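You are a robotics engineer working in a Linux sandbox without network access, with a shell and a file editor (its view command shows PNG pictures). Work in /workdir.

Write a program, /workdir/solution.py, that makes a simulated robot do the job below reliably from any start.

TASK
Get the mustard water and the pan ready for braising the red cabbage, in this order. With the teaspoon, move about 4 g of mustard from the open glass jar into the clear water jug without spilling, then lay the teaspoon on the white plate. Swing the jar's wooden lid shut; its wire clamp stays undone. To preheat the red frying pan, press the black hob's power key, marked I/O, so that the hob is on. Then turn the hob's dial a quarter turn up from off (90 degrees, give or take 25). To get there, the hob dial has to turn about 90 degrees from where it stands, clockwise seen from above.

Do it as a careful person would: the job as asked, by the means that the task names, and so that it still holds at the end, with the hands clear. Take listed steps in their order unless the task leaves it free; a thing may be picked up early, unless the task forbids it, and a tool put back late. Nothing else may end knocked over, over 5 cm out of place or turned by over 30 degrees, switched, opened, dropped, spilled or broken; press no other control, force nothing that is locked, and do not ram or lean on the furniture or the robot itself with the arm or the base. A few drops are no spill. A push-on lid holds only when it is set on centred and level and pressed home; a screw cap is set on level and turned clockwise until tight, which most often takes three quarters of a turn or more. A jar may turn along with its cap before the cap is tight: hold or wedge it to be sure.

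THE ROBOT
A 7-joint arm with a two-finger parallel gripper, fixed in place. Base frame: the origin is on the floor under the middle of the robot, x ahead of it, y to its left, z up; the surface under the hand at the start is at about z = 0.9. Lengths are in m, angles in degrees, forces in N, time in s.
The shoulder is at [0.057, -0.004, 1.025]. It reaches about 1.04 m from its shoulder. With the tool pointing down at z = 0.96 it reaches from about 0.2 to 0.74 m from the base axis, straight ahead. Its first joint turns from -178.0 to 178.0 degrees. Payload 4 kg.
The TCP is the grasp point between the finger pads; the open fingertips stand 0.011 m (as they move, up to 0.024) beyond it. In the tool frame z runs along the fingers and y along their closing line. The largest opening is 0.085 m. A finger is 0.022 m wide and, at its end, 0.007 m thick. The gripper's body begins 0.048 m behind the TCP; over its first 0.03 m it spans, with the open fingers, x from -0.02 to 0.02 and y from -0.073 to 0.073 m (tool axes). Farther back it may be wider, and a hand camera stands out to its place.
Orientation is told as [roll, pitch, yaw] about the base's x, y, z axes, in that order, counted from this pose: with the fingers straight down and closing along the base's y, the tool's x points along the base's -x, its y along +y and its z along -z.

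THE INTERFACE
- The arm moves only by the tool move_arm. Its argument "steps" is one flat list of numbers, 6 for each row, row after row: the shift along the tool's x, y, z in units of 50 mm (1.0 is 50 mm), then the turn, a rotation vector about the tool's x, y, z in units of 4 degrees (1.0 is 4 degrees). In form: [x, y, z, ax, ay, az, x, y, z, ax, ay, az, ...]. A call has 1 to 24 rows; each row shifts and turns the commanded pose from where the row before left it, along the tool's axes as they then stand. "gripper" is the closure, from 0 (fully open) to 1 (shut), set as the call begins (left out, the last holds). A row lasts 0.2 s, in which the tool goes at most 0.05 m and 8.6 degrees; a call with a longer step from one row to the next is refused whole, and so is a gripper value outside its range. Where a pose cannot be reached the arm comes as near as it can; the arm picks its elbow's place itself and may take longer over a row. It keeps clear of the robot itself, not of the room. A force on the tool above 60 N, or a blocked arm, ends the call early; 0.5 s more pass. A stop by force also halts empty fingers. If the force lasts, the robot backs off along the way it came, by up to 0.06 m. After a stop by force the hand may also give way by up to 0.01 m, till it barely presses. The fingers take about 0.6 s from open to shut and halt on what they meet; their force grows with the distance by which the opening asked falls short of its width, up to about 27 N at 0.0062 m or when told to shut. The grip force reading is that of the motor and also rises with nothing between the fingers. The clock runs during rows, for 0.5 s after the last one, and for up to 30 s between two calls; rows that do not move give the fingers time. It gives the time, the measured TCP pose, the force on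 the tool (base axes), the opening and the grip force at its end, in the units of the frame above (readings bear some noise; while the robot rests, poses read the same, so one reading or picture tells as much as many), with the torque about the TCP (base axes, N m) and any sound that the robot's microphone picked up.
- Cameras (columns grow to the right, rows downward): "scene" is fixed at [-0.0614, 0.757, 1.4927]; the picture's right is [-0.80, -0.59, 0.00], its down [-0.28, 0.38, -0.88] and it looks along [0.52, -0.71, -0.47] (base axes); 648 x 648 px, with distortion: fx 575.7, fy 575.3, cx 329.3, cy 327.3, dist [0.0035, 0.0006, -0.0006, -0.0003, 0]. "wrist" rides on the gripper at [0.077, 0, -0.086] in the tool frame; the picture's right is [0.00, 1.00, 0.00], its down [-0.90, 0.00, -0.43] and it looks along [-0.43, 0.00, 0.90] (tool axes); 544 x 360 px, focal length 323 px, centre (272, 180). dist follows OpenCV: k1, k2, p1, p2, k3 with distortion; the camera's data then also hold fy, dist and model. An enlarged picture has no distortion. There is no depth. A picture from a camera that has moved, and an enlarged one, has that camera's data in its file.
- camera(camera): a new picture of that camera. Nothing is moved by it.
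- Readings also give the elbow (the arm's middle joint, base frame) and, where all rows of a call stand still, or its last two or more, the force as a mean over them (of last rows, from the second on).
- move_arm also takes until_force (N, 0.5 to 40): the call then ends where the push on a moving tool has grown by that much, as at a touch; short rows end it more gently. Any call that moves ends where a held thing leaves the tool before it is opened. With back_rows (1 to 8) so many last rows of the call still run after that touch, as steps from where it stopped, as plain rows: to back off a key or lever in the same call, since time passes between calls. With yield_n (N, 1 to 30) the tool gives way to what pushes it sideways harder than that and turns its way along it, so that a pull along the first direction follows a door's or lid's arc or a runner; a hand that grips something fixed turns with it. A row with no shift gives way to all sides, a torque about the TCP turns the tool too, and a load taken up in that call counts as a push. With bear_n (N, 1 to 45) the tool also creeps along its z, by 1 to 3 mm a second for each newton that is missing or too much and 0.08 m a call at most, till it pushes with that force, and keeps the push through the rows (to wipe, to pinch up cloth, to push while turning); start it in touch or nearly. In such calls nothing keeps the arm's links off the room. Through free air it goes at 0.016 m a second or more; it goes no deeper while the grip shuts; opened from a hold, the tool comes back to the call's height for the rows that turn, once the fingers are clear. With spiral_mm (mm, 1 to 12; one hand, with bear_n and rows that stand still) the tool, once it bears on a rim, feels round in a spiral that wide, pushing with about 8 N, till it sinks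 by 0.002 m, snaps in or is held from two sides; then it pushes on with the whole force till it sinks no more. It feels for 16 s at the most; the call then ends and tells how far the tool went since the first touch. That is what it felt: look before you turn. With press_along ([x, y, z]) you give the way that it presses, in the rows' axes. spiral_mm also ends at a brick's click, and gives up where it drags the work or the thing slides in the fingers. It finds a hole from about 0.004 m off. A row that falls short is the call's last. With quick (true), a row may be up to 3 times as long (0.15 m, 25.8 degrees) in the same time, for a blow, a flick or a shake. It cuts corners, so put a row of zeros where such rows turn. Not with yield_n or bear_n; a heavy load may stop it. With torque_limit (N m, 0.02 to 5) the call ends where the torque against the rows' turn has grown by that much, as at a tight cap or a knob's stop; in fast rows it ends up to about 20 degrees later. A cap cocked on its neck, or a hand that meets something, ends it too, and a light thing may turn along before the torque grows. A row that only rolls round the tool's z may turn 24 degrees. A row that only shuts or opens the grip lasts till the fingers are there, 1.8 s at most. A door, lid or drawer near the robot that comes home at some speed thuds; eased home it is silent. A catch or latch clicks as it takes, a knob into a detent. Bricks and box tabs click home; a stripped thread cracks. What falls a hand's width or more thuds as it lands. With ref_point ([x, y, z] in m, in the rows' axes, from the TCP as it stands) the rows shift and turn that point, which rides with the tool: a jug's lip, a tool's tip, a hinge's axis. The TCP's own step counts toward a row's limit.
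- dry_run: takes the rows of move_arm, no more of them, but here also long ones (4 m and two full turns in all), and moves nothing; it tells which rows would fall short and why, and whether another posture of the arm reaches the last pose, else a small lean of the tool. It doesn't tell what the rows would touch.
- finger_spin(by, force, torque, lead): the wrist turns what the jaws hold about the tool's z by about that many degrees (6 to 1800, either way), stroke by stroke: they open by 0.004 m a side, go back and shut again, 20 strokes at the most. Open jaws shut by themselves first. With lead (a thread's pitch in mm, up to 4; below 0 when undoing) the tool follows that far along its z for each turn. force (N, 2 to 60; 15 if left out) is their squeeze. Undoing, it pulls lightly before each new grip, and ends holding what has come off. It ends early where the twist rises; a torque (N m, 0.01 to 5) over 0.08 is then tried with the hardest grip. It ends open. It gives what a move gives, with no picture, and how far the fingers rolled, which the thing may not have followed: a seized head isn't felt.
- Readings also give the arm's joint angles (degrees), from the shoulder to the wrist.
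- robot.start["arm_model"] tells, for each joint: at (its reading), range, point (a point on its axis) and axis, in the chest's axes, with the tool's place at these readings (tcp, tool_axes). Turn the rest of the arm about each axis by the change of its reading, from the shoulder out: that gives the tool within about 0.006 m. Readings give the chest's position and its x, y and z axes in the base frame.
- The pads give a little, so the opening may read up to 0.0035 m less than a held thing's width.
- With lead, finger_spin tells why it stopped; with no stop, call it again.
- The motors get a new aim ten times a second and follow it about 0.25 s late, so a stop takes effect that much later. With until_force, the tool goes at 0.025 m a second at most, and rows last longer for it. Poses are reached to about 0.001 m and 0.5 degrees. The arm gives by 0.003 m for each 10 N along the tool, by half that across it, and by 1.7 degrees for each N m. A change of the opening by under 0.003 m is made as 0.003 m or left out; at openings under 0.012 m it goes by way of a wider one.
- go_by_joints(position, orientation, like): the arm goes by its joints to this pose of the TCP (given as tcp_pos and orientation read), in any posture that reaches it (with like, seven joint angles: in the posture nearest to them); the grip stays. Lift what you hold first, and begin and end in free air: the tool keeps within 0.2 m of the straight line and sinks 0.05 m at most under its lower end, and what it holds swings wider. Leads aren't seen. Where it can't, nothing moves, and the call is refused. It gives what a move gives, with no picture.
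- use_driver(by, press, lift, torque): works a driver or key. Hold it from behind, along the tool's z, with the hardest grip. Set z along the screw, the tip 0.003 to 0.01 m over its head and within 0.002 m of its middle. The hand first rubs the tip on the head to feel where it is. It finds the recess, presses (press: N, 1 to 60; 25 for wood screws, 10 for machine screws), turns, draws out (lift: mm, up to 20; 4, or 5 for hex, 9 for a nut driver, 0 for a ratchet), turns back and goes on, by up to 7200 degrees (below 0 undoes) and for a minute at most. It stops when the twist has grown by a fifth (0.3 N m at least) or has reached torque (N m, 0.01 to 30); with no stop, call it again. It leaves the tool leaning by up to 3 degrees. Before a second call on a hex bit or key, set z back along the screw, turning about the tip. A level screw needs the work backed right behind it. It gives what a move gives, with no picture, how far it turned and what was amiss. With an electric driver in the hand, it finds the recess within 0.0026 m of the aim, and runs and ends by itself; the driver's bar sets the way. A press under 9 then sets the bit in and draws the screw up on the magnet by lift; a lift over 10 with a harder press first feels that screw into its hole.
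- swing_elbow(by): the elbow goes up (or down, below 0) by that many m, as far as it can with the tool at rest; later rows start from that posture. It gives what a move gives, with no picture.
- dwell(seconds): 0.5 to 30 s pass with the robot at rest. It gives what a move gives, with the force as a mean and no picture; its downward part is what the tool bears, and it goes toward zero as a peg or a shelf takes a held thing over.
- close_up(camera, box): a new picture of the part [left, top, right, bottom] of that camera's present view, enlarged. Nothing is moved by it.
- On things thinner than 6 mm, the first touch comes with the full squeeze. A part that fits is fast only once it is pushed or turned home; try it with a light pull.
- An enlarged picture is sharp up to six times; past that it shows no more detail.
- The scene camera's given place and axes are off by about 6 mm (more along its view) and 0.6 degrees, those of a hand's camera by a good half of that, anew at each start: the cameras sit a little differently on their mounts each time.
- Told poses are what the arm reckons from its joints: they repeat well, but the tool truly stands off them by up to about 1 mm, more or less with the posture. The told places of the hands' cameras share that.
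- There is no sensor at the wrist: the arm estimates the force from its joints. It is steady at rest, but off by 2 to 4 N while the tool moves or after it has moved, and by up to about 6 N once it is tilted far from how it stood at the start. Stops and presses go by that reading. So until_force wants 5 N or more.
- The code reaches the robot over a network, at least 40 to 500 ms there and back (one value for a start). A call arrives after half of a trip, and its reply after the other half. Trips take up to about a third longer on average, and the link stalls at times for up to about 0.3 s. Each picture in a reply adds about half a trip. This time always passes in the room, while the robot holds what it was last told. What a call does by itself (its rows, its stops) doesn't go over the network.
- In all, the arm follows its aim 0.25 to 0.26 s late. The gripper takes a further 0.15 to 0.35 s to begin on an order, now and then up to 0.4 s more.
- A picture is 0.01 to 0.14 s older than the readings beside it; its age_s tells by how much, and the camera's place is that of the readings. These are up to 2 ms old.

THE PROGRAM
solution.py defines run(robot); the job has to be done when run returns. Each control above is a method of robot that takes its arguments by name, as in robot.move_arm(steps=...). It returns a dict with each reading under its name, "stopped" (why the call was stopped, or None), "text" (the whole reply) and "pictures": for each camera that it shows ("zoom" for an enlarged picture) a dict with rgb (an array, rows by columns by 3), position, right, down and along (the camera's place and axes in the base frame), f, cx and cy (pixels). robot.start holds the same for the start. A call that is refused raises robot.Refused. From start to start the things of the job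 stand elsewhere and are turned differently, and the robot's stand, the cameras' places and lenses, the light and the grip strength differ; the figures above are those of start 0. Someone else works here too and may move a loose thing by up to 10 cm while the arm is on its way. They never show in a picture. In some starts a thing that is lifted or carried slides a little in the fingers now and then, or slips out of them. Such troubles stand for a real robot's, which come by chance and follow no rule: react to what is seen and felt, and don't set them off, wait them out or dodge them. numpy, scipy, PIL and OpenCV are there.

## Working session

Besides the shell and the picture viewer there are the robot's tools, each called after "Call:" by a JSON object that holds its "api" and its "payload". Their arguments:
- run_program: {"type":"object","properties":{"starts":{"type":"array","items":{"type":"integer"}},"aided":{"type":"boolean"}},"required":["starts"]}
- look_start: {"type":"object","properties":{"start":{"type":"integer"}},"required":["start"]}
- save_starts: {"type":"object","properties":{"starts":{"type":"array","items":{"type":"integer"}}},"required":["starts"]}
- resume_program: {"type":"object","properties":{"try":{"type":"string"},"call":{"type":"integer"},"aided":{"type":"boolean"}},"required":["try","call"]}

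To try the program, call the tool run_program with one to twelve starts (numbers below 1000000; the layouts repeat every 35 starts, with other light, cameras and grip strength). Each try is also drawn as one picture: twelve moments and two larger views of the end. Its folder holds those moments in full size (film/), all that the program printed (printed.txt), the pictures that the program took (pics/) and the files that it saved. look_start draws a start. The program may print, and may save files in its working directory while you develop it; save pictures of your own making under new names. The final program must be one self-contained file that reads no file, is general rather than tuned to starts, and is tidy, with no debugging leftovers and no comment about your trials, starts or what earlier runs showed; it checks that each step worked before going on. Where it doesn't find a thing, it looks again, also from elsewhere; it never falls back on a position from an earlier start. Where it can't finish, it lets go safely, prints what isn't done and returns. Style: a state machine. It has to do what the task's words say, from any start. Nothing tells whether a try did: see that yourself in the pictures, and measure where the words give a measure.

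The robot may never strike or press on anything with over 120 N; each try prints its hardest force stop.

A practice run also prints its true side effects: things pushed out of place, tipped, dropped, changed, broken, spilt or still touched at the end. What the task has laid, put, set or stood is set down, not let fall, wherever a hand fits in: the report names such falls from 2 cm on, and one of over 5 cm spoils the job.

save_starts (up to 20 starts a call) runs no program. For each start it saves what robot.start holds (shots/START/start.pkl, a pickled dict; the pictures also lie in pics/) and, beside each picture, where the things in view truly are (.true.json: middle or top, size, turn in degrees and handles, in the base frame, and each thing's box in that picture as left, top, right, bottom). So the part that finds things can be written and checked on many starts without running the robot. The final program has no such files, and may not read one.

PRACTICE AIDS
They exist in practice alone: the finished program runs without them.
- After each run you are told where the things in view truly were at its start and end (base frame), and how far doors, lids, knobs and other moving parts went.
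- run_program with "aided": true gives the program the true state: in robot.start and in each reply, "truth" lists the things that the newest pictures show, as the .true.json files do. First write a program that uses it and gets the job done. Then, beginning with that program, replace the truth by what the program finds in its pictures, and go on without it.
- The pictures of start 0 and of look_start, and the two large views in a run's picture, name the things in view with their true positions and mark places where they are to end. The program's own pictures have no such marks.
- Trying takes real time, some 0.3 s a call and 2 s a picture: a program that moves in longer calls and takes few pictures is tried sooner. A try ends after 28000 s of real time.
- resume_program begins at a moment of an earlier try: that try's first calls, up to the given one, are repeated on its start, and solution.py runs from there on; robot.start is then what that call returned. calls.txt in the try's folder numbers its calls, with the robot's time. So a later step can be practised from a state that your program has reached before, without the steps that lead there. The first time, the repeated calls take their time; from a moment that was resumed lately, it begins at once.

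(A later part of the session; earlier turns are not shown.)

```bash
cd /workdir && sed -n 1,360p src/job.py
```

```text
# ---------------------------------------------------------------------------------------------------- finding things

# How a thing is found: the functions that spot and fit it and the least score that each must give, the point that is
# looked at (in the thing's frame), from how far, and how much a close-up takes in.
Kind = namedtuple('Kind', 'spot spotted fit fitted middle distance size')
KINDS = {
    'teaspoon': Kind(spot_spoon, 0.28, fit_spoon, 0.26, SPOON_MIDDLE, 0.33, 0.18),
    'jar': Kind(spot_jar, 0.36, fit_jar, 0.2, ORIGIN, 0.25, 0.16),
    'jug': Kind(spot_jug, 0.35, fit_jug, 0.39, ORIGIN, 0.38, None),
    'plate': Kind(spot_plate, 0.52, None, None, ORIGIN, 0.33, None),
    'hob': Kind(spot_panel, 0.55, fit_panel, 0.35, ORIGIN, 0.28, None),
}
WORKTOP = Area(vec(0.47, 0.05), vec(0.33, 0.72))
NEARBY, STAYED = 0.13, 0.008                     # how far a thing may have been moved; and how far it may seem to have

# Two rounds of looks over the worktop: the camera's distance from the shoulder, its height, its bearings and leans.
ROUNDS = [(0.44, 1.45, [(50, 40), (5, 40), (-40, 40), (-40, 23), (5, 23), (50, 23)]),
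          (0.47, 1.38, [(65, 18), (30, 18), (-10, 18), (-50, 18), (-50, 40), (-15, 40), (25, 40), (60, 40)])]


class Scene:
    """Where the things are, as last seen with the wrist camera."""

    def __init__(self, arm):
        self.arm = arm
        self.mount = self.tint = self.counter = None
        self.places = {}
        self.unsure = set()                      # things that did not show where they were
        self.faint = set()                       # things that had stayed all the same: they show badly from close by

    def shot(self, point=None, size=None):
        """A picture, or a close-up that takes in size around point, with the tool's pose and opening."""
        arm = self.arm
        if size is None:
            return arm.robot.camera(camera='wrist')['pictures']['wrist'], arm.pose, arm.width
        seen = (arm.pose @ self.mount).inverse().apply(point)
        half = PICTURE / PICTURE[1] * np.clip(size / 2 * FOCAL / seen[2], 30, PICTURE[1] / 2)
        centre = np.clip(PICTURE / 2 + FOCAL * seen[:2] / seen[2], half, PICTURE - half)
        corners = np.r_[centre - half, centre + half].round().astype(int).tolist()
        return arm.robot.close_up(camera='wrist', box=corners)['pictures']['zoom'], arm.pose, arm.width

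    def past_spoon(self, picture, tool, width):
        view = wrist_view(picture, tool, width, self.mount, self.tint)
        if self.arm.hold is not None:
            hide_spoon(view, tool @ self.arm.hold)
        return view

    def look(self, point=None, size=None):
        return self.past_spoon(*self.shot(point, size))

    def look_in_hand(self):
        middle = (self.arm.pose @ self.arm.hold).apply(vec(-0.012, 0, 0))
        return wrist_view(*self.shot(middle, 0.08), self.mount, self.tint)

    def survey(self, radius, z, looks):
        """Views of the whole worktop; the first of them also tell how the camera sits and what colours it gives."""
        shots = []
        for side, lean in looks:
            self.arm.travel(hand(LENS, at_height(SHOULDER + radius * heading(side), z), side, lean))
            shots.append(self.shot())
        if self.mount is None:
            pictures = [picture['rgb'] for picture, _, _ in shots]
            self.mount, self.tint = calibrate(pictures), counter_tint(pictures)
        views = [self.past_spoon(*shot) for shot in shots]
        self.counter = bare_counter(views, WORKTOP)
        return views

    def hover(self, point, distance):
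        """Bring the camera over a point, as nearly straight above it as the arm's reach allows."""
        focus = LENS + distance * SIGHT
        if self.arm.hold is not None:
            focus = focus + 0.08 * SIGHT + vec(0, 0.09, 0)
        poses = [hand(focus, point, bearing(point), lean) for lean in np.arange(LENS_TILT - 20, 60, 2)]
        self.arm.travel(max(poses, key=lambda pose: min(self.arm.ease(pose), 0.5)
                            - 0.1 * np.linalg.norm(pose.R @ SIGHT + UP)))

    def examine(self, name, place):
        """The pose of a thing that is at or near the place, as seen from above; None if it is not there."""
        kind = KINDS[name]
        for _ in range(3):
            point = place.apply(kind.middle)
            self.hover(point, kind.distance)
            view = self.look()
            score, place = kind.spot([view], Area(point, NEARBY + np.linalg.norm(kind.middle)))
            if score < kind.spotted:
                return None
            if apart(place.apply(kind.middle), point) < 0.04:
                break
        if kind.fit:
            score, place = kind.fit(self.look(place.apply(kind.middle), kind.size) if kind.size else view, place)
            if score < kind.fitted:
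                return None
        if name == 'jar':
            score, place = find_open_lid(view, place)
            if score < 0.25:
                return None
        return place

    def guesses(self, name):
        """Places to look for a thing: where it was, then what looks most like it anywhere on the worktop."""
        if name in self.places:
            yield self.places[name]
        for looks in ROUNDS:
            views, ruled_out = self.survey(*looks), []
            for _ in range(4):
                score, place = KINDS[name].spot(views, WORKTOP._replace(ruled_out=ruled_out))
                if score > 0.7 * KINDS[name].spotted:
                    yield place
                ruled_out.append(place.p)

    def note(self, name, place):
        if name not in self.places or apart(place.p, self.places[name].p) > STAYED:
            self.faint.discard(name)
        elif name in self.unsure:
            self.faint.add(name)
        self.unsure.discard(name)
        self.places[name] = place
        return place

    def locate(self, name):
        self.faint.discard(name)
        for guess in self.guesses(name):
            place = self.examine(name, guess)
            if place is not None:
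                return self.note(name, place)
        raise Trouble('the %s is nowhere to be seen' % name)

    def recall(self, name):
        return self.locate(name) if name in self.unsure else self.places[name]

    def accept(self, name, least, score, place):
        if score >= least:
            return self.note(name, place)
        if name in self.faint:
            return self.places[name]
        self.unsure.add(name)
        raise Trouble('the %s is not where it was' % name)

    def confirm(self, name):
        """A thing's exact pose, as seen from where the hand is right before it gets there."""
        kind, place = KINDS[name], self.places[name]
        return self.accept(name, kind.fitted, *kind.fit(self.look(place.apply(kind.middle), kind.size), place))

    def confirm_spoon(self):
        """The teaspoon's exact pose and how it rests. Far from its last place, a fit may have slid along the handle."""
        kind, place = KINDS['teaspoon'], self.places['teaspoon']
        score, seen, rest = fit_rest(self.look(place.apply(kind.middle), kind.size), place)
        return self.accept('teaspoon', kind.fitted, score if apart(seen.p, place.p) < STAYED else 0, seen), rest

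    def glance(self, name):
        """How far a thing has moved, as seen from where the hand is; a faint sight will do if it has stayed."""
        kind, place = KINDS[name], self.places[name]
        score, seen = kind.spot([self.look()], Area(place.p, NEARBY))
        least = kind.spotted / 2 if apart(seen.p, place.p) < STAYED else kind.spotted
        return apart(self.accept(name, least, score, seen).p, place.p)

    def obstacles(self):
        """The tops and radii of the jug with its handle, the jar with its lid, and the hob with the pan."""
        jug, jar, hob = (self.places[name] for name in ('jug', 'jar', 'hob'))
        return [(jug.p, 0.11), (jar.p + 0.057 * UP, 0.1), (hob.apply(vec(0, 0.15, 0.088)), 0.2)]

    def free_spots(self, start):
        """Points of the counter to which the teaspoon can be carried low from start, and the room around each."""
        points, room = self.counter
        for name, radius in ('jug', 0.11), ('plate', 0.1):
            centre = at_height(self.places[name].p, COUNTER)
            ways = np.linspace(at_height(start, COUNTER), points, 12)
            passing = np.linalg.norm(ways - centre, axis=-1) - radius
            room = np.where(passing.min(axis=0) > min(apart(start, centre) - radius, 0.08) - 5 * MM,
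                            np.minimum(room, passing[-1]), 0)
        return [(point, free) for point, free in zip(points, room) if free > 0.07 and apart(point, start) < 0.3]


# ----------------------------------------------------------------------------------------------------------- the job

# Where the fingertips go to scoop with the teaspoon, to right it and to turn it, in its own frame.
SCOOP_GRIP = vec(-0.0625, 0, MM - BOWL_HEIGHT)
END_GRIP = vec(-0.097, 0, MM - BOWL_HEIGHT)
BALANCE = vec(-0.0525, 0, 2 * MM - BOWL_HEIGHT)
SHORTEST_HOLD = 0.049                            # held nearer to its bowl, the teaspoon does not reach the mustard
AJAR = 0.7                                       # the closure at which the fingers just clear the spoon's handle
GRAMS, TRACE = 4.0, 1.0                          # a spoonful; and what may cling to an emptied teaspoon

# The bowl's way through the jar's narrow mouth: mm ahead of the jar's axis, mm over its rim, and the least pitch.
OVER_JAR, DIPPED = (0, 35, 38), (4.5, -22, 43)
WAY_OUT = [(4.5, -20, 41), (3, -18, 38), (2, -15, 35), (1.5, -12, 30), (1, -9, 25), (0.5, -6, 20), (0, -3, 15),
           (0, 2, 11), (0, 7, 6)]
# Its way into the jug: mm over the rim, and pitch.
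WAY_DOWN = [(35, 0), (12, 20), (-10, 75)]
OVER_JUG = 0.042


def way_of_turn(start, end, step, spin):
    """The poses that take the hand across to where it ends, and those that then turn it."""
    there = Pose(end.p, start.R)
    return straight(start, there, step, spin), around(there, end, step, spin, ORIGIN, posture(start)[6])


def end_grip(spoon):
    return hand(LOWER_CORNER, spoon.apply(END_GRIP), spoon.yaw, 60)


class Job:
    """The state machine: each state is a method that does one step, checks it and returns the next state."""

    PATIENCE = 12                                # so often a state may be entered

    def __init__(self, robot):
        self.arm = Arm(robot)
        self.scene = Scene(self.arm)
        self.troubles = (Trouble, robot.Refused)
        self.visits = Counter()
        self.fall_back = {self.turn_spoon: self.take_spoon, self.flip_spoon: self.take_spoon,
                          self.level_spoon: self.take_spoon, self.scoop: self.reach_jar,
                          self.press_key: self.check_hob, self.turn_dial: self.check_hob}
        self.yaw = None                          # of the teaspoon in the jar
        self.drain = 31                          # the pitch at which the bowl leaves the mustard: steeper holds less
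        self.grams = 0.0                         # of mustard in the teaspoon, as last seen
        self.dial = None                         # how far the dial stands from off
        self.todo = {'mustard': 'the mustard is not in the jug', 'teaspoon': 'the teaspoon is not on the plate',
                     'lid': 'the jar is not shut', 'key': 'the hob is not on', 'dial': 'the dial is not turned up'}

    def run(self):
        state = self.look_around
        while state is not None and self.visits[state] < self.PATIENCE:
            state = self.attempt(state)
        if self.todo:
            self.give_up()
        print('Not done: %s.' % '; '.join(self.todo.values()) if self.todo else 'All done.')

    def attempt(self, state):
        self.visits[state] += 1
        try:
            return state()
        except self.troubles as trouble:
            print('%s: %s' % (state.__name__, trouble))
            return self.recover(state)

    def recover(self, state):
        """Back out of whatever the hand was at, and tell where to go on."""
        arm = self.arm
        state = self.fall_back.get(state, state)
        if arm.hold is not None and not self.grips_spoon():
            self.scene.places['teaspoon'], arm.hold = self.below_hold(COUNTER + BOWL_HEIGHT), None
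            state, self.grams = self.take_spoon, 0.0
        anew = state == self.take_spoon
        try:
            if arm.hold is None:
                arm.grip(max(0.0, 0.8 - arm.width / 0.085))
                arm.rise()
                arm.grip(0.0)
            else:
                if arm.pose.p[2] < TRAVEL_HEIGHT:
                    arm.lift(0.04, step=0.008)
                    arm.wait(2)
                self.check_hold()
        except self.troubles as trouble:
            print('recover: %s' % trouble)
            anew = True
        return self.put_spoon_back if anew and arm.hold is not None else state

    def give_up(self):
        """Set the teaspoon down if it is held, and take the hand out of the way."""
        for _ in range(3):
            if self.arm.hold is not None:
                self.attempt(self.put_spoon_back)
        self.recover(None)

    # -- handling the teaspoon

    def grips_spoon(self):
        return 0.004 < self.arm.width < 0.012

    def scoop_grip(self, spoon):
        """The grip from behind; the farther off the jar is, the flatter it has to be for the arm to reach into it."""
        lean = np.interp(apart(self.scene.places['jar'].p, SHOULDER), (0.75, 0.81), (60, 70))
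        return hand(LOWER_CORNER, spoon.apply(SCOOP_GRIP), spoon.yaw, lean)

    def holding(self, spoon):
        """The tool pose that has the held teaspoon at the given pose."""
        return spoon @ self.arm.hold.inverse()

    def check_hold(self):
        """See how the teaspoon sits in the fingers now; returns the view."""
        arm = self.arm
        if not self.grips_spoon():
            raise Trouble('the teaspoon is not in the fingers')
        view = self.scene.look_in_hand()
        score, hold = fit_held_spoon(view, arm.pose, arm.hold)
        if score < 0.22:
            raise Trouble('the teaspoon does not show in the fingers')
        arm.hold = hold
        return view

    def check_load(self):
        view = self.check_hold()
        self.grams = mustard_in_bowl(view, self.arm.pose @ self.arm.hold)

    def pinch(self, grip):
        """Feel for the counter with the fingertips on both sides of the handle, and close them just above it."""
        arm = self.arm
        arm.move(grip.shifted(7 * MM * UP), step=0.015, gripper=AJAR)
        arm.touch(-0.015 * UP)
        if abs(arm.pose.p[2] - grip.p[2]) > 6 * MM:
            raise Trouble('the fingertips did not meet the counter')
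        arm.lift(2 * MM)
        arm.grip(1.0)
        if not self.grips_spoon():
            raise Trouble('the fingers missed the teaspoon')

    def bring(self, tool):
        """Take the teaspoon to a tool pose; with mustard in it, keep it level and stop above that place."""
        arm, spoon = self.arm, tool @ self.arm.hold
        if self.grams > TRACE:
            way = self.level_way(arm.pose, at_height(spoon.p, JUG_RIM + OVER_JUG), spoon.yaw)
            if arm.ease_along(way, arm.joints) > -0.3:
                arm.follow(way)
                return
        arm.travel(tool)

    def below_hold(self, z):
        """Where the teaspoon comes to lie when it leaves the fingers."""
        spoon = self.arm.pose @ self.arm.hold
        return lying(at_height(spoon.p, z), spoon.yaw)

    def let_go(self, spoon):
        self.arm.grip(AJAR)
        self.arm.hold = None
        self.scene.note('teaspoon', spoon)
        self.arm.lift(0.03)
        self.arm.rise(gripper=0.0)

    def set_down(self, spoon, height=0.012):
        """Feel the held teaspoon down from a height till it rests at about the given pose, and let go."""
        arm = self.arm
        arm.move(self.holding(spoon.shifted(height * UP)), step=0.01)
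        if not arm.touch(-(height + 0.012) * UP, 5) or not self.grips_spoon():
            raise Trouble('the teaspoon was not set down')
        arm.lift(MM)
        self.let_go(self.below_hold(spoon.p[2]))

    # -- plans

    def grips_from_above(self, spoon):
        """The best grips (in the teaspoon's frame) and their worth; they lean away from what stands near."""
        options = []
        for back, lean, roll in product((0, 180), (0, 20, 40), (0, 8, -8, 16, -16)):
            grip = Pose(BALANCE, turn('x', roll)) @ hand(LOWER_CORNER if lean else FINGERTIP, ORIGIN, back, lean)
            ease = min(self.arm.ease(spoon @ grip, self.scene.obstacles()), 0.3)
            if ease > -1 and self.arm.ease(spoon @ grip) > -0.1:
                options.append((2 * ease - lean / 150 - abs(roll) / 25, grip))
        return sorted(options, key=lambda option: -option[0])[:6]

    def plan_turn(self, spoon):
        """A grip, and where to lay the teaspoon so that it is easy to take, or at least lies in the open."""
        arm, obstacles, balance = self.arm, self.scene.obstacles(), spoon.apply(BALANCE)
        spots = sorted(self.scene.free_spots(balance), key=lambda spot: apart(spot[0], balance) - 2 * min(spot[1], 0.1))
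        grips, plans = self.grips_from_above(spoon), []
```

```bash
cd /workdir && sed -n 360,700p src/job.py
```

```text
        grips, plans = self.grips_from_above(spoon), []
        if not spots:
            raise Trouble('there is no free spot for the teaspoon')

        def laid(point, room, yaw):
            goal = lying(at_height(point, spoon.p[2]), yaw) @ lying(-BALANCE * vec(1, 0, 0), 0)
            ease = max(arm.ease(self.scoop_grip(goal), obstacles), 0.3 - 3 * abs(apart(point, SHOULDER) - 0.5))
            return min(ease, 0.8) + 10 * min(room, 0.1) - 2 * apart(point, balance), goal

        for by in range(-180, 180, 15):
            gain, goal = best_of(laid(*spot, spoon.yaw + by) for spot in spots[:120:2])
            for worth, grip in grips:
                across, round_about = way_of_turn(spoon @ grip, goal @ grip, 0.06, 12)
                postures = arm.chain.track(posture(spoon @ grip), across + round_about)
                ease = min(0.3, *map(arm.chain.ease, postures[:len(across)]),
                           *(arm.chain.ease(joints, obstacles) for joints in postures[len(across):]))
                if ease > -0.4:
                    plans.append((gain + worth + 2 * ease - len(round_about) / 100, grip, goal))
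        if not plans:
            raise Trouble('the teaspoon lies where the hand cannot get at it')
        return best_of(plans)[1:]

    def plan_flip(self, spoon):
        """Up with the teaspoon's end, half a roll of the hand, and down again while the bowl bears on the counter."""
        def station(yaw, pitch, lean, roll, over=0.0):
            end = lying(at_height(spoon.p, COUNTER + over), yaw, pitch).apply(vec(-0.12, 0, 0))
            return hand(vec(0, 0, 0.012), end, yaw, lean) @ lying(ORIGIN, roll)

        def way(yaw, side):
            poses = straight(self.arm.pose, station(yaw, 52, 65, 0, 0.03), 0.02, 5)
            poses += [station(yaw, 52, 65, side * roll, 0.03) for roll in np.linspace(0, 180, 25)]
            poses += [station(yaw, 52, 65, 180, over) for over in (0.02, 0.01, 0.005)]
            return poses + [station(yaw, 52 - 40 * share, 65 - 30 * share, 180) for share in np.linspace(0, 1, 20)]

        ways = [way(spoon.yaw + aside, side) for aside in (0, 20, -20, 40, -40) for side in (1, -1)]
        return max(ways, key=lambda way: min(self.arm.ease_along(way, self.arm.joints, self.scene.obstacles()), 0.4))

    def in_jar(self, jar, yaw, ahead, over, pitch):
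        return self.holding(lying(jar.p + (ahead * heading(yaw) + over * UP) * MM, yaw, pitch))

    def way_out_of_jar(self, jar, yaw):
        poses = [self.in_jar(jar, yaw, ahead, over, max(pitch, self.drain)) for ahead, over, pitch in WAY_OUT]
        level = self.in_jar(jar, yaw, 0, 32, 0)
        return poses + straight(poses[-1], level, 0.015, 6, self.arm.pivot) + [level]

    def level_way(self, start, point, yaw):
        """A gentle way for the full teaspoon, to a point that is higher than the jug."""
        over = self.holding(lying(point, yaw))
        high = Pose(at_height(start.p, max(start.p[2], over.p[2])), start.R)
        return straight(start, high, 0.01, 5) + around(high, over, 0.018, 3.5, self.arm.pivot, 0) + [over]

    def way_to_jug(self, start, yaw, offset=OVER_JUG * UP):
        return self.level_way(start, lying(self.scene.places['jug'].p, yaw).apply(offset), yaw)

    def way_into_jug(self, start, yaw):
        poses = [start]
        for over, pitch in WAY_DOWN:
            station = self.holding(lying(self.scene.places['jug'].p + over * MM * UP, yaw, pitch))
            poses += straight(poses[-1], station, 0.014, 5, self.arm.pivot)
        return poses[1:]

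    def plan_pour(self, start, joints, sides=(1, -1)):
        """How much at ease the arm is from start till the teaspoon is tipped into the jug, and the yaw for that."""
        options = []
        for aside in (side * angle for side in sides for angle in (40, 55, 70, 85, 100)):
            yaw = bearing(self.scene.places['jug'].p) + aside
            way = self.way_to_jug(start, yaw)
            ease = self.arm.ease_along(way[::2] + self.way_into_jug(way[-1], yaw), joints)
            options.append((min(ease, 0.8) - abs(abs(aside) - 70) / 500, yaw))
        return max(options)

    def plan_scoop(self, jar):
        """How much at ease the arm is from the jar to the jug, and the teaspoon's yaw: between hinge and clamp."""
        chain, options = self.arm.chain, []
        for aside in 20, 30, 10, -20, -30, 45, -45, 60, -60:
            yaw = bearing(jar.p) + aside
            if 45 < abs(wrap(yaw - jar.yaw)) < 135:
                way = [self.in_jar(jar, yaw, *OVER_JAR), self.in_jar(jar, yaw, *DIPPED), *self.way_out_of_jar(jar, yaw)]
                postures = chain.track(posture(way[0]), way)
                ease = min(chain.ease(joints, self.scene.obstacles()[:1]) for joints in postures)
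                options.append((min(ease, self.plan_pour(way[-1], postures[-1], [np.sign(aside)])[0]), yaw))
                if options[-1][0] > 0.6:
                    break
        return max(options)

    # -- states

    def look_around(self):
        scene = self.scene
        self.arm.grip(0.0, rows=1)
        views = scene.survey(*ROUNDS[0])
        for name, kind in KINDS.items():
            score, place = kind.spot(views, WORKTOP)
            if score > 0.7 * kind.spotted:
                scene.places[name] = place
            elif name not in scene.places:
                scene.locate(name)
        scene.locate('jug')
        scene.locate('jar')
        return self.take_spoon

    def take_spoon(self):
        arm, scene = self.arm, self.scene
        spoon = scene.locate('teaspoon')
        if 'mustard' not in self.todo and apart(spoon.apply(SPOON_MIDDLE), scene.places['plate'].p) < 0.05:
            return self.check_plate
        if arm.ease(self.scoop_grip(spoon), scene.obstacles()) < 0.3:
            return self.turn_spoon
        arm.travel(self.scoop_grip(spoon).shifted(0.04 * UP))
        spoon, rest = scene.confirm_spoon()
        if rest != 'level':
            return self.flip_spoon if rest == 'overturned' else self.level_spoon
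        self.pinch(self.scoop_grip(spoon))
        arm.hold = arm.pose.inverse() @ spoon
        arm.lift(0.04)
        self.check_hold()
        return self.reach_jar if 'mustard' in self.todo else self.lay_spoon

    def turn_spoon(self):
        """The teaspoon lies badly for scooping: pick it up from above and lay it down with its bowl ahead."""
        arm, scene = self.arm, self.scene
        spoon = scene.places['teaspoon']
        grip, goal = self.plan_turn(spoon)
        arm.travel((spoon @ grip).shifted(0.035 * UP))
        spoon, _ = scene.confirm_spoon()
        self.pinch(spoon @ grip)
        arm.hold = arm.pose.inverse() @ spoon
        arm.lift(0.015, step=0.01)
        for poses in way_of_turn(arm.pose, self.holding(goal).shifted(0.015 * UP), 0.02, 6.5):
            arm.follow(poses + poses[-1:])
        self.set_down(goal)
        return self.take_spoon

    def flip_spoon(self):
        """The teaspoon lies overturned: take it by its end and lay it down the right way up."""
        arm, spoon = self.arm, self.scene.places['teaspoon']
        arm.move(end_grip(spoon).shifted(0.04 * UP))
        self.pinch(end_grip(spoon))
        arm.hold = arm.pose.inverse() @ spoon
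        arm.follow(self.plan_flip(spoon))
        self.let_go(spoon)
        return self.take_spoon

    def level_spoon(self):
        """The teaspoon lies rolled and would twist in the fingers: a touch on its flat end rights it."""
        arm, spoon = self.arm, self.scene.places['teaspoon']
        arm.move(end_grip(spoon).shifted(0.04 * UP), gripper=1.0)
        arm.move(end_grip(spoon).shifted(0.014 * UP), step=0.01)
        arm.touch(-0.016 * UP)
        arm.lift(0.02, step=0.005)
        arm.rise(gripper=0.0)
        return self.take_spoon

    def put_spoon_back(self):
        """Lay the teaspoon where it was taken from, to grip it anew; it may hang lower than it did."""
        spoon = self.scene.places['teaspoon']
        self.bring(self.holding(spoon.shifted(0.08 * UP)))
        self.set_down(spoon, 0.08)
        return self.take_spoon

    def reach_jar(self):
        arm, scene = self.arm, self.scene
        jar = scene.recall('jar')
        ease, self.yaw = self.plan_scoop(jar)
        over = self.in_jar(jar, self.yaw, *OVER_JAR)
        self.bring(overhead(over, over.p[2] + 0.05))
        self.check_hold()
        if ease < -0.6 or arm.hold.inverse().apply(LOWER_CORNER)[0] > -SHORTEST_HOLD:
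            return self.put_spoon_back
        scene.confirm('jar')
        return self.scoop

    def scoop(self):
        """Dip the bowl and weigh up what it holds; a wrong amount runs back into the jar with the next dip."""
        arm, scene = self.arm, self.scene
        arm.move(self.in_jar(scene.places['jar'], self.yaw, *OVER_JAR), step=0.015)
        self.check_hold()
        jar = scene.confirm('jar')
        arm.settle(self.in_jar(jar, self.yaw, *OVER_JAR))
        arm.move(self.in_jar(jar, self.yaw, *DIPPED), step=0.006)
        arm.wait(2.5)
        arm.follow(self.way_out_of_jar(jar, self.yaw))
        arm.wait(1)
        self.check_load()
        if abs(self.grams - GRAMS) < 0.4 + 0.07 * self.visits[self.scoop]:
            return self.carry
        self.drain = np.clip(self.drain + 4 * np.clip(self.grams - GRAMS, -1, 1), 15, 38)
        return self.scoop

    def carry(self):
        """Bring the level teaspoon over the middle of the jug; if that does not show, look for it from either side."""
        arm, scene = self.arm, self.scene
        _, yaw = self.plan_pour(arm.pose, arm.joints)
        if 'jug' in scene.unsure:
            arm.follow(self.way_to_jug(arm.pose, yaw, vec(-0.07, 0.08 * (-1) ** self.visits[self.carry], 0.07)))
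            scene.glance('jug')
            _, yaw = self.plan_pour(arm.pose, arm.joints)
        arm.follow(self.way_to_jug(arm.pose, yaw))
        self.check_hold()
        jug = scene.confirm('jug')
        return self.pour if apart((arm.pose @ arm.hold).p, jug.p) < 0.012 else self.carry

    def pour(self):
        arm, jug = self.arm, self.scene.places['jug']
        yaw = (arm.pose @ arm.hold).yaw
        arm.follow(self.way_into_jug(arm.pose, yaw))
        for _ in range(3):
            arm.wait(3)
            self.check_load()
            if self.grams < TRACE:
                del self.todo['mustard']
                arm.move(self.holding(lying(jug.p + 0.065 * UP, yaw, 40)), step=0.015)
                return self.lay_spoon
        raise Trouble('the mustard does not leave the teaspoon')

    def lay_spoon(self):
        arm, scene = self.arm, self.scene

        def on(plate, yaw):
            return lying(at_height(plate.p, COUNTER + 0.016), yaw) @ lying(-SPOON_MIDDLE, 0)

        def plate_below():
            if scene.glance('plate') > 0.02:
                raise Trouble('the plate has been moved')
            return scene.places['plate']

        plate = scene.recall('plate')
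        yaw = max(range(-180, 180, 10), key=lambda yaw: arm.ease(self.holding(on(plate, yaw)), scene.obstacles())
                  - abs(wrap(yaw - bearing(plate.p))) / 1000)
        arm.travel(self.holding(lying(at_height(plate.p, TRAVEL_HEIGHT), yaw, 35)))
        self.check_hold()
        arm.move(self.holding(on(plate_below(), yaw).shifted(0.045 * UP)), step=0.02)
        self.check_hold()
        self.set_down(on(plate_below(), yaw))
        return self.check_plate

    def check_plate(self):
        plate = self.scene.locate('plate')
        try:
            spoon = self.scene.confirm('teaspoon')
        except Trouble:
            spoon = self.scene.locate('teaspoon')
        if apart(spoon.apply(SPOON_MIDDLE), plate.p) > 0.05:
            return self.take_spoon
        del self.todo['teaspoon']
        return self.shut_lid

    def shut_lid(self):
        """Push the lid from behind with the shut fingers, along its arc, till it drops onto the jar."""
        arm, scene = self.arm, self.scene

        def behind(jar, side, angle):
            point = (jar @ lid_pose(angle)).apply(HINGE * vec(1, 0, 0) + vec(-0.05, 0, 0.038))
            return hand(vec(0, 0, 0.018), point, jar.yaw + 140 * side, 50)

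        jar = scene.locate('jar')
        side = max((1, -1), key=lambda side: min(arm.ease(behind(jar, side, angle)) for angle in (142, 25)))
        outside = behind(jar, side, 142).shifted(0.04 * jar.R[:, 0])
        arm.travel(Pose(at_height(outside.p, TRAVEL_HEIGHT), outside.R))
        jar = scene.confirm('jar')
        arm.move(behind(jar, side, 142).shifted(0.04 * jar.R[:, 0]), step=0.02, gripper=1.0)
        arm.move(behind(jar, side, 142), step=0.01)
        arm.follow([behind(jar, side, angle) for angle in range(137, 24, -4)])
        arm.rise(gripper=0.0)
        return self.check_lid

    def check_lid(self):
        jar = self.scene.places['jar']
        self.scene.hover(jar.p, KINDS['jar'].distance)
        view = self.scene.look(jar.p, KINDS['jar'].size)
        score, jar = fit_shut_lid(view, jar)
        if score < 0.32 or mustard_shows(view, jar) > 0.3:
            return self.shut_lid
        del self.todo['lid']
        return self.check_hob

    def check_hob(self):
        """Read the display and the dial, and go on with what is missing."""
        scene = self.scene
        panel = scene.locate('hob')
        if not display_lit(scene.look(panel.p, 0.08), panel):
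            return self.press_key
        self.todo.pop('key', None)
        self.dial = dial_angle(scene.look(panel.apply(DIAL), 0.08), panel)
        if self.dial is None:
            raise Trouble("the dial's pointer does not show")
        if abs(self.dial - 90) > 15:
            return self.turn_dial
        del self.todo['dial']
        return None

    def press_key(self):
        arm, scene = self.arm, self.scene

        def on_key(panel, lean):
            return hand(LOWER_CORNER if lean else FINGERTIP, panel.apply(KEY), bearing(panel.apply(KEY)), lean)

        panel = scene.places['hob']
        lean = max((0, 10, 20, 30), key=lambda lean: min(arm.ease(on_key(panel, lean).shifted(0.03 * UP)), 0.3))
        arm.travel(on_key(panel, lean).shifted(0.06 * UP))
        press = on_key(scene.confirm('hob'), lean)
        arm.move(press.shifted(0.012 * UP), step=0.015, gripper=1.0)
        arm.touch(-0.02 * UP)
        arm.lift(0.03, step=0.03)
        arm.rise(gripper=0.0)
        return self.check_hob

    def turn_dial(self):
        arm, scene = self.arm, self.scene
        by = 90 - (self.dial if abs(self.dial) > 12 else 0)

        def on_dial(panel, lean, share):
            point = panel.apply(DIAL) + 0.018 * UP
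            return hand(vec(0, 0, 0.012), point, bearing(point) + by * (0.5 - share), lean)

        panel = scene.places['hob']
        lean = max(range(10, 45, 5),
                   key=lambda lean: min(arm.ease(on_dial(panel, lean, 0)), arm.ease(on_dial(panel, lean, 1)), 0.4))
        arm.travel(on_dial(panel, lean, 0).shifted(0.04 * UP))
        panel = scene.confirm('hob')
        arm.grip(0.35, rows=1)
        arm.move(on_dial(panel, lean, 0), step=0.012)
        arm.grip(1.0)
        if arm.width < 0.02:
            raise Trouble('the fingers missed the dial')
        arm.follow([on_dial(panel, lean, share) for share in [*np.linspace(0, 1, 16)[1:], 1]])
        arm.grip(0.35)
        arm.lift(0.04)
        arm.rise(gripper=0.0)
        return self.check_hob


def run(robot):
    Job(robot).run()
```

```bash
cd /workdir && ls runs | tail -30 && ls runs/043_start712 | head -50 && cat runs/043_start712/log.txt | cut -c1-200 | head -120
```

```text
036_start465
037_start20
037_start21
037_start22
037_start23
037_start24
037_start25
037_start26
037_start27
037_start28
037_start29
039_start26
039_start436
039_start62
040_start22
040_start26
040_start27
041_start26
041_start27
041_start61
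041_start97
042_start61
043_start61
043_start709
043_start712
043_start717
043_start720
043_start721
043_start723
043_start728
01_look_around.pkl
02_look_around.pkl
03_look_around.pkl
04_look_around.pkl
05_look_around.pkl
06_look_around.pkl
07_look_around.pkl
08_look_around.pkl
09_look_around.pkl
10_take_spoon.pkl
11_take_spoon.pkl
12_take_spoon.pkl
13_take_spoon.pkl
14_take_spoon.pkl
15_take_spoon.pkl
16_take_spoon.pkl
17_take_spoon.pkl
18_take_spoon.pkl
19_take_spoon.pkl
20_take_spoon.pkl
21_take_spoon.pkl
22_take_spoon.pkl
23_take_spoon.pkl
24_take_spoon.pkl
25_take_spoon.pkl
26_turn_spoon.pkl
27_take_spoon.pkl
28_take_spoon.pkl
29_take_spoon.pkl
30_take_spoon.pkl
31_reach_jar.pkl
32_reach_jar.pkl
33_scoop.pkl
34_scoop.pkl
35_scoop.pkl
36_scoop.pkl
37_scoop.pkl
38_scoop.pkl
39_scoop.pkl
40_scoop.pkl
41_scoop.pkl
42_carry.pkl
43_carry.pkl
44_pour.pkl
45_lay_spoon.pkl
46_lay_spoon.pkl
47_lay_spoon.pkl
48_lay_spoon.pkl
49_check_plate.pkl
50_check_plate.pkl
STATE look_around t 0.0
    move t 1.3 [0.3796, -0.2607, 1.1983] q [-35, 14, 5, 61, -1, 104, -139] w 0.0853 F [0.1, 0.0, 0.2]  
    go_b t 9.3 [0.3406, 0.3343, 1.3342] q [46, -6, -2, 72, -1, 74, 1] w 0.0853 F [-0.8, -2.5, 0.7]  
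    move t 10.4 [0.3405, 0.3341, 1.3352] q [46, -6, -2, 72, -1, 74, 1] w 0.0853 F [-1.0, -2.4, 1.1]  
  pic 01_look_around 
    move t 13.6 [0.4933, 0.0379, 1.3359] q [29, -8, 18, 73, 6, 74, -4] w 0.0853 F [-1.8, -0.2, 1.2]  
  pic 02_look_around 
    go_b t 17.8 [0.3942, -0.2806, 1.335] q [-36, -6, 3, 72, 0, 74, 0] w 0.0853 F [-0.5, 1.8, 0.1]  
    move t 18.9 [0.3941, -0.2805, 1.3338] q [-36, -6, 3, 72, 0, 74, 0] w 0.0853 F [-1.1, 1.6, 0.2]  
  pic 03_look_around 
    move t 21.0 [0.3683, -0.2583, 1.3414] q [-36, 2, 4, 52, 0, 101, 0] w 0.0853 F [0.9, 0.2, 0.5]  
  pic 04_look_around 
    move t 24.0 [0.4604, 0.0357, 1.341] q [-9, 3, -16, 51, 1, 102, 0] w 0.0853 F [-0.3, -0.8, 0.0]  
  pic 05_look_around 
    move t 27.1 [0.3185, 0.3079, 1.3395] q [19, 5, -37, 50, 5, 102, -3] w 0.0853 F [-0.6, -1.1, 1.8]  
  pic 06_look_around 
  spot_spoon 0.51 [ 0.71   -0.6175  0.9096] 6.0 err [ 293.3 -711.1] 49.0  (8.3s)
  spot_jar 0.66 [0.65  0.15  1.013] 0.0 err [ 0. -1.] 75.5  (0.6s)
  spot_jug 0.51 [ 0.326 -0.102  1.045] 0.0 err [ 1.6 -0.7] 0.0  (1.5s)
  spot_plate 0.89 [ 0.39  -0.435  0.92 ] 0.0 err [1. 0.] 0.0  (0.4s)
  spot_panel 0.88 [ 0.588 -0.441  0.952] -90.0 err [ 1. -1.] -0.0  (3.7s)
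    move t 46.1 [0.3409, -0.1074, 1.3151] q [-24, -6, -2, 63, 0, 107, 1] w 0.0853 F [-0.1, 0.3, -0.3]  
  pic 07_look_around 
  spot_jug 0.75 [ 0.328 -0.102  1.045] 0.0 err [ 3.6 -0.7] 0.0  (0.1s)
  fit_jug 0.84 [ 0.328 -0.102  1.045] 0.0 err [ 3.6 -0.7] 0.0  (0.1s)
    move t 50.1 [0.6193, 0.1424, 1.1539] q [1, 19, -19, 70, 8, 66, -5] w 0.0853 F [-1.3, -1.5, 0.8]  
  pic 08_look_around 
  spot_jar 0.88 [0.65  0.15  1.013] 0.0 err [ 0. -1.] 75.5  (0.0s)
  pic 09_look_around 0.16
  fit_jar 0.83 [0.6509 0.1507 1.013 ] 0.0 err [ 0.9 -0.3] 75.5  (0.1s)
  find_open_lid 0.73 [0.6509 0.1507 1.013 ] -75.5 err [ 0.9 -0.3] 0.0  (0.1s)
STATE take_spoon t 50.1
    move t 56.5 [0.6168, -0.5722, 1.1223] q [-46, 47, -1, 30, 0, 66, 0] w 0.0853 F [-0.3, 0.0, -1.0]  
  pic 10_take_spoon 
  spot_spoon 0.32 [ 0.7553 -0.7475  0.9096] -108.0 err [ 338.5 -841.1] -65.0  (2.2s)
    move t 60.9 [0.6859, -0.6186, 1.0959] q [-45, 52, 0, 35, 0, 43, 0] w 0.0853 F [-0.4, 0.9, 0.0]  
  pic 11_take_spoon 
  spot_spoon 0.38 [ 0.7274 -0.7548  0.9096] 72.0 err [ 310.7 -848.4] 115.0  (2.2s)
    move t 64.5 [0.6856, -0.6185, 1.1102] q [-45, 52, 0, 32, 0, 45, 0] w 0.0853 F [-0.7, 0.5, -0.1]  
    move t 66.2 [0.6297, -0.6982, 1.0881] q [-51, 53, 0, 37, 0, 35, 0] w 0.0853 F [0.8, 0.2, -1.4]  
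  pic 12_take_spoon 
  spot_spoon 0.30 [ 0.7453 -0.7775  0.9096] -114.0 err [ 328.5 -871.1] -71.0  (2.1s)
  pic 13_take_spoon 0.18
  rest rolled 0.00 along 0.12 tilt 0
  fit_spoon 0.00 [ 0.7424 -0.7799  0.9096] -116.8 err [ 325.7 -873.5] -73.8  (0.8s)
    move t 70.9 [0.63, -0.6983, 1.1105] q [-51, 53, 0, 33, 0, 39, 0] w 0.0853 F [0.4, 1.0, 0.0]  
    move t 76.6 [0.6835, 0.0901, 1.2426] q [-3, 13, -16, 72, 7, 48, -4] w 0.0853 F [-2.8, -0.4, 0.7]  
    move t 81.1 [0.3408, 0.334, 1.3349] q [8, -7, -32, 71, -9, 75, 6] w 0.0853 F [-1.4, -1.4, 1.2]  
  pic 14_take_spoon 
    move t 84.4 [0.4959, 0.0386, 1.334] q [-8, -6, -10, 72, -3, 74, 3] w 0.0853 F [-2.2, 0.7, 0.6]  
  pic 15_take_spoon 
    move t 87.6 [0.3937, -0.2803, 1.3358] q [-26, -7, 11, 72, 2, 74, -1] w 0.0853 F [-0.1, 0.7, -0.2]  
  pic 16_take_spoon 
    move t 89.6 [0.3688, -0.2582, 1.3405] q [-27, 2, 14, 52, -1, 102, 0] w 0.0853 F [-0.2, -0.1, 0.4]  
  pic 17_take_spoon 
    move t 92.6 [0.4612, 0.0349, 1.341] q [-1, 3, -7, 51, 0, 102, 0] w 0.0853 F [-1.2, -1.0, 0.3]  
  pic 18_take_spoon 
    move t 95.7 [0.3175, 0.3086, 1.3403] q [25, 4, -28, 50, 3, 102, -2] w 0.0853 F [-2.0, -1.2, 0.2]  
  pic 19_take_spoon 
  spot_spoon 0.49 [ 0.7125 -0.6175  0.9096] 6.0 err [ 295.8 -711.1] 49.0  (8.2s)
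    move t 109.8 [0.7123, -0.1802, 1.1892] q [-18, 29, -5, 49, 2, 69, -1] w 0.0853 F [-1.4, -0.3, -0.9]  
    move t 113.1 [0.6146, -0.5719, 1.1207] q [-45, 47, 2, 31, -2, 65, 1] w 0.0853 F [1.0, -0.5, -0.3]  
  pic 20_take_spoon 
  spot_spoon 0.31 [ 0.7578 -0.745   0.9096] -108.0 err [ 341.  -838.6] -65.0  (2.1s)
    move t 117.2 [0.6874, -0.6169, 1.0968] q [-43, 51, 3, 35, -2, 42, 0] w 0.0853 F [-0.1, 0.1, -1.0]  
  pic 21_take_spoon 
  spot_spoon 0.40 [ 0.7249 -0.7523  0.9096] 78.0 err [ 308.2 -845.9] 121.0  (2.0s)
    move t 120.7 [0.6873, -0.6169, 1.109] q [-43, 52, 3, 33, -2, 45, 0] w 0.0853 F [0.1, 1.8, -0.3]  
    move t 122.4 [0.6319, -0.6968, 1.0884] q [-49, 53, 3, 37, -4, 36, 1] w 0.0853 F [0.3, 0.6, -0.6]  
  pic 22_take_spoon 
  spot_spoon 0.30 [ 0.7426 -0.7813  0.9096] -114.0 err [ 325.8 -874.9] -71.0  (1.8s)
  pic 23_take_spoon 0.18
  rest rolled 0.00 along 0.13 tilt 0
  fit_spoon 0.00 [ 0.7406 -0.7812  0.9096] -117.7 err [ 323.9 -874.9] -74.7  (0.8s)
  spot_spoon 0.49 [0.4075 0.095  0.9096] -48.0 err [-9.2  1.4] -5.0  (7.6s)
    move t 134.4 [0.6322, -0.6968, 1.1102] q [-49, 53, 3, 32, -4, 40, 1] w 0.0853 F [0.0, 1.4, 0.4]  
    move t 139.9 [0.5147, 0.0338, 1.1229] q [-11, -2, -14, 103, 0, 46, 0] w 0.0853 F [-1.6, 0.1, 0.5]  
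    move t 142.6 [0.3457, 0.1164, 1.1293] q [-6, -20, -16, 111, -11, 63, 15] w 0.0853 F [-0.8, -1.0, 0.1]  
  pic 24_take_spoon 
  spot_spoon 0.51 [0.4182 0.0953 0.9096] -42.0 err [1.5 1.7] 1.0  (1.8s)
  pic 25_take_spoon 0.18
  rest level 0.47 along 0.17 tilt 0
  fit_spoon 0.47 [0.4182 0.0939 0.9096] -42.2 err [1.4 0.3] 0.8  (0.7s)
STATE turn_spoon t 142.6
    move t 149.0 [0.3458, 0.1167, 1.1601] q [-6, -20, -15, 105, -11, 69, 14] w 0.0853 F [-1.2, -0.6, 1.1]  
    go_b t 153.9 [0.379, 0.1293, 1.1599] q [14, 4, -8, 81, 0, 94, -64] w 0.0853 F [0.8, -0.3, 1.0]  
    move t 156.2 [0.3788, 0.1289, 0.9607] q [14, 11, -8, 111, 1, 57, -66] w 0.0853 F [-0.2, -0.3, 0.3]  
  pic 26_turn_spoon 0.18
  rest level 0.62 along -0.18 tilt 0
    move t 158.7 [0.3793, 0.1292, 0.9336] q [15, 13, -8, 114, 2, 52, -67] w 0.0256 F [-0.6, -0.7, -0.2]  
    move t 160.9 [0.3796, 0.1297, 0.9238] q [15, 14, -7, 115, 2, 50, -67] w 0.0256 F [-0.2, -0.9, 1.4] stopped in row 7: the force on the tool changed by as much as was asked; the commanded pose now l
    move t 162.0 [0.3794, 0.1295, 0.9257] q [15, 14, -7, 114, 2, 51, -67] w 0.0256 F [-0.5, -1.9, 1.1]  
    move t 164.2 [0.3794, 0.1295, 0.9256] q [15, 14, -7, 114, 2, 51, -67] w 0.0069 F [-0.5, -1.9, 0.9]  
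    move t 165.5 [0.3794, 0.1296, 0.9406] q [15, 12, -7, 113, 2, 53, -67] w 0.0069 F [0.1, -1.3, -0.3]  
    move t 166.8 [0.3902, 0.1554, 0.9402] q [18, 15, -8, 110, 2, 54, -70] w 0.0069 F [-1.0, -1.0, 0.3]  
    move t 168.7 [0.3901, 0.1542, 0.9404] q [22, 15, -2, 110, 0, 54, -98] w 0.0069 F [0.2, -0.8, 0.4]  
    move t 169.8 [0.3906, 0.1551, 0.9382] q [22, 15, -2, 110, 0, 54, -98] w 0.0069 F [-0.1, -0.9, 0.7]  
    move t 172.0 [0.3912, 0.1555, 0.9251] q [22, 16, -2, 111, 1, 52, -98] w 0.0069 F [-0.6, -0.2, 1.5] stopped in row 7: the force on the tool changed by as much as was asked; the commanded pose now l
    move t 173.1 [0.3908, 0.1552, 0.9263] q [22, 16, -2, 111, 0, 52, -98] w 0.0069 F [-0.7, -0.1, 0.8]  
    move t 175.1 [0.3909, 0.1552, 0.9263] q [22, 16, -2, 111, 0, 52, -98] w 0.026 F [-0.7, -0.3, 0.5]  
    move t 176.6 [0.3906, 0.1549, 0.9564] q [22, 13, -2, 108, 0, 57, -98] w 0.026 F [-0.4, -0.8, 0.0]  
    move t 178.5 [0.3911, 0.1559, 1.1102] q [22, 7, -2, 86, 0, 86, -97] w 0.0853 F [0.2, -0.3, 0.7]  
STATE take_spoon t 178.5
    move t 182.9 [0.3625, 0.1378, 1.129] q [29, -15, 3, 109, 2, 60, -3] w 0.0853 F [-0.6, -0.8, 1.7]  
  pic 27_take_spoon 
  spot_spoon 0.49 [0.407  0.1081 0.9096] -72.0 err [1.1 2.5] 1.0  (2.1s)
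  pic 28_take_spoon 0.18
  rest level 0.40 along 0.15 tilt 0
  fit_spoon 0.40 [0.4072 0.1057 0.9096] -72.7 err [1.3 0.1] 0.3  (0.8s)
    move t 187.6 [0.3626, 0.1366, 1.1591] q [29, -16, 3, 104, 2, 66, -2] w 0.0853 F [-1.9, -0.3, 0.5]  
    go_b t 195.6 [0.3841, 0.1798, 1.1604] q [64, 22, 1, 84, 46, 109, -143] w 0.0853 F [0.5, 0.5, -1.1]  
    move t 197.9 [0.3842, 0.1806, 0.9617] q [60, 41, 0, 93, 39, 93, -149] w 0.0853 F [2.2, 1.5, -0.5]  
  pic 29_take_spoon 0.18
  rest level 0.53 along 0.58 tilt 0
    move t 201.0 [0.3835, 0.1799, 0.9296] q [60, 44, 0, 95, 39, 90, -152] w 0.0256 F [0.7, 1.1, -1.0]  
    move t 203.2 [0.3838, 0.18, 0.9209] q [60, 45, 0, 95, 39, 89, -152] w 0.0256 F [0.9, 1.3, 0.4] stopped in row 7: the force on the tool changed by as much as was asked; the commanded pose now lies 
    move t 204.2 [0.3838, 0.18, 0.9228] q [60, 45, 0, 95, 39, 89, -152] w 0.0256 F [0.7, 0.9, -0.7]  
    move t 206.4 [0.3837, 0.18, 0.9228] q [60, 45, 0, 95, 39, 89, -152] w 0.0071 F [0.6, 0.8, -0.6]  
    move t 207.9 [0.3836, 0.1804, 0.9623] q [61, 41, 0, 93, 39, 93, -149] w 0.0071 F [1.3, 1.1, -1.8]  
  pic 30_take_spoon 0.08
```

```bash
cd /workdir && cat dev/hook.py && cat dev/summ.py
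```

```text
# ---- development hook
import pickle, time, functools, traceback
np.set_printoptions(precision=4, suppress=True, linewidth=200)
LOG = open('log.txt', 'w'); TRUTH = {}; DEV = dict(n=0, state='', t=0, fresh=[])
def log(*a): print(*a, file=LOG, flush=True)
def learn(r):
    DEV['t'] = r.get('t', DEV['t']); DEV['fresh'] = [t['name'] for t in r.get('truth') or []]
    for t in r.get('truth') or []:
        old = TRUTH.get(t['name'])
        if old and apart(old['centre'], t['centre']) > 0.004 and t['name'] in ('clip-top mustard jar', 'water jug', 'side plate', 'glass hob', 'red frying pan', 'silicone turner', 'hot dog bun'): log('MOVED', t['name'], old['centre'], t['centre'], old.get('yaw'), t.get('yaw'))
        TRUTH[t['name']] = t
class Spy:
    def __init__(s, robot): s.r = robot; s.start = robot.start; s.Refused = robot.Refused; learn(robot.start)
    def __getattr__(s, name):
        def call(**k):
            try: r = getattr(s.r, name)(**k)
            except s.Refused as e: log('  REFUSED', name, e); raise
            learn(r)
            if name not in ('camera', 'close_up'):
                log('    %s t %.1f' % (name[:4], r['t']), r['tcp_pos'], 'q', [int(q) for q in r['joint angles']], 'w', r['width'], 'F', r['force'], r['stopped'] or '', [l for l in r['text'].split('\n') if 'heard' in l or 'short' in l] or '')
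            return r
        return call
def true_pose(fn):
    try:
        if 'spoon' in fn: t = TRUTH['teaspoon']; return lying(vec(*t['centre']), t['yaw'], t['tilt']) @ Pose(vec(0.0475, 0, 0.0026), np.eye(3))
        if 'jug' in fn: t = TRUTH['water jug']; return lying(vec(*t['centre']) - 0.0148 * heading(t['yaw']), 0)
        if 'plate' in fn: return lying(vec(*TRUTH['side plate']['centre']), 0)
        if 'panel' in fn: k = vec(*TRUTH['hob power key']['centre']); d = vec(*TRUTH['hob dial']['pivot']); return lying((k + d) / 2, angle_of(d - k))
        return lying(vec(*TRUTH['clip-top mustard jar']['centre']), angle_of(TRUTH['wooden jar lid']['axis']) - 90)
    except KeyError: return None
def spied(name):
    f = globals()[name]
    def g(*a):
        t0 = time.process_time(); r = f(*a); dt = time.process_time() - t0
        if isinstance(r, tuple):
            P = a[1] @ r[1] if name == 'fit_held_spoon' else r[1]; Q = true_pose(name)
            err = 'err %s %.1f' % (((P.p - Q.p) * 1000).round(1)[:3 if 'held' in name else 2], wrap(P.yaw - Q.yaw)) if Q else ''
            extra = 'hold %s pitch %.1f corner %.1f' % ((r[1].p * 1000).round(1), -np.degrees(np.arcsin(P.R[2, 0])), r[1].inverse().apply(LOWER_CORNER)[0] * 1000) if 'held' in name else ''
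            log('  %s %.2f' % (name, r[0]), P.p.round(4), '%.1f' % P.yaw, err, extra, '(%.1fs)' % dt)
        else: log('  %s' % name, r)
        return r
    globals()[name] = g
for _n in 'spot_spoon spot_jar spot_jug fit_jug spot_plate spot_panel fit_spoon fit_held_spoon fit_jar find_open_lid fit_shut_lid fit_panel mustard_in_bowl mustard_shows display_lit dial_angle'.split(): spied(_n)
for _k, _v in KINDS.items(): KINDS[_k] = _v._replace(spot=globals()[_v.spot.__name__], fit=_v.fit and globals()[_v.fit.__name__])
_rest = fit_rest
def fit_rest(view, spoon):
    r = _rest(view, spoon); d = spoon.p - view.eye.p; d /= np.linalg.norm(d)
    log('  rest %s %.2f along %.2f tilt %s' % (r[2], r[0], d @ spoon.R[:, 0], TRUTH.get('teaspoon', {}).get('tilt'))); return r
_shot = Scene.shot
def shot(s, point=None, size=None):
    pic, tool, width = _shot(s, point, size); DEV['n'] += 1; name = '%02d_%s' % (DEV['n'], DEV['state'])
    pickle.dump(dict(pic=pic, p=tool.p, R=tool.R, truth=list(TRUTH.values()), fresh=DEV['fresh'], width=width, hold=s.arm.hold and tuple(s.arm.hold), mount=s.mount and tuple(s.mount), tint=s.tint), open(name + '.pkl', 'wb'))
    log('  pic', name, size or ''); return pic, tool, width
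Scene.shot = shot
def staged(name):
    f = getattr(Job, name)
    @functools.wraps(f)
    def g(s, *a):
        if name != 'recover': DEV['state'] = name
        log('STATE', name, 't', DEV['t'])
        try: return f(s, *a)
        except Exception as e: log('TROUBLE', name, repr(e) if isinstance(e, s.troubles) else traceback.format_exc()); raise
    setattr(Job, name, g)
STATES = 'look_around take_spoon turn_spoon flip_spoon level_spoon put_spoon_back reach_jar scoop carry pour lay_spoon check_plate shut_lid check_lid check_hob press_key turn_dial recover give_up'.split()
for _n in STATES: staged(_n)
def run(robot):
    Job(Spy(robot)).run(); log('END', DEV['t'], 'cpu', time.process_time())
import sys,glob,re,collections
for r in sorted(sum((glob.glob('/workdir/runs/'+a+'*') for a in sys.argv[1:]),[]),key=lambda r:(r[14:17],int(r.split('start')[1]))):
    L=open(r+'/log.txt').read().split('\n'); sc=collections.defaultdict(list); er=collections.defaultdict(float); st=[]; g=[]; extra=[]; F=0; cor=[]; gj=0
    for l in L:
        w=l.split()
        if not w: continue
        if w[0]=='STATE': st.append(w[1])
        elif w[0] in('TROUBLE','MOVED','REFUSED','Traceback') and not re.search('shred|dish|heap',l): extra.append(l.strip()[:140])
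        elif w[0]=='mustard_in_bowl': g.append('%.1f'%float(w[1]))
        elif w[0]=='dial_angle': g.append('d'+w[1])
        elif w[0]=='go_b': gj+=1
        elif re.match('spot_|fit_|find_',w[0]):
            sc[w[0]].append(float(w[1])); m=re.search(r'err \[([^\]]*)\]',l)
            if m: er[w[0]]=max(er[w[0]],max(abs(float(x)) for x in m.group(1).split()))
            m=re.search(r'corner (\S+)',l)
            if m: cor.append(float(m.group(1)))
    ab=dict(look_around='L',take_spoon='T',turn_spoon='U',flip_spoon='F',level_spoon='V',put_spoon_back='B',reach_jar='R',scoop='S',carry='C',pour='P',lay_spoon='Y',check_plate='y',shut_lid='J',check_lid='j',check_hob='h',press_key='K',turn_dial='D',recover='!',give_up='X')
    print(r[14:],''.join(ab.get(s,'?') for s in st),' '.join(g),'corner %.0f..%.0f'%(min(cor or [0]),max(cor or [0])),'joints',gj)
    print('   ',' '.join('%s %.2f%s'%(k.replace('spot_','s:').replace('fit_','f:').replace('find_','').replace('_spoon','').replace('_lid',''),min(v),'/%.0f'%er[k] if er[k] else '') for k,v in sc.items()))
    for e in extra: print('     ',e)
```

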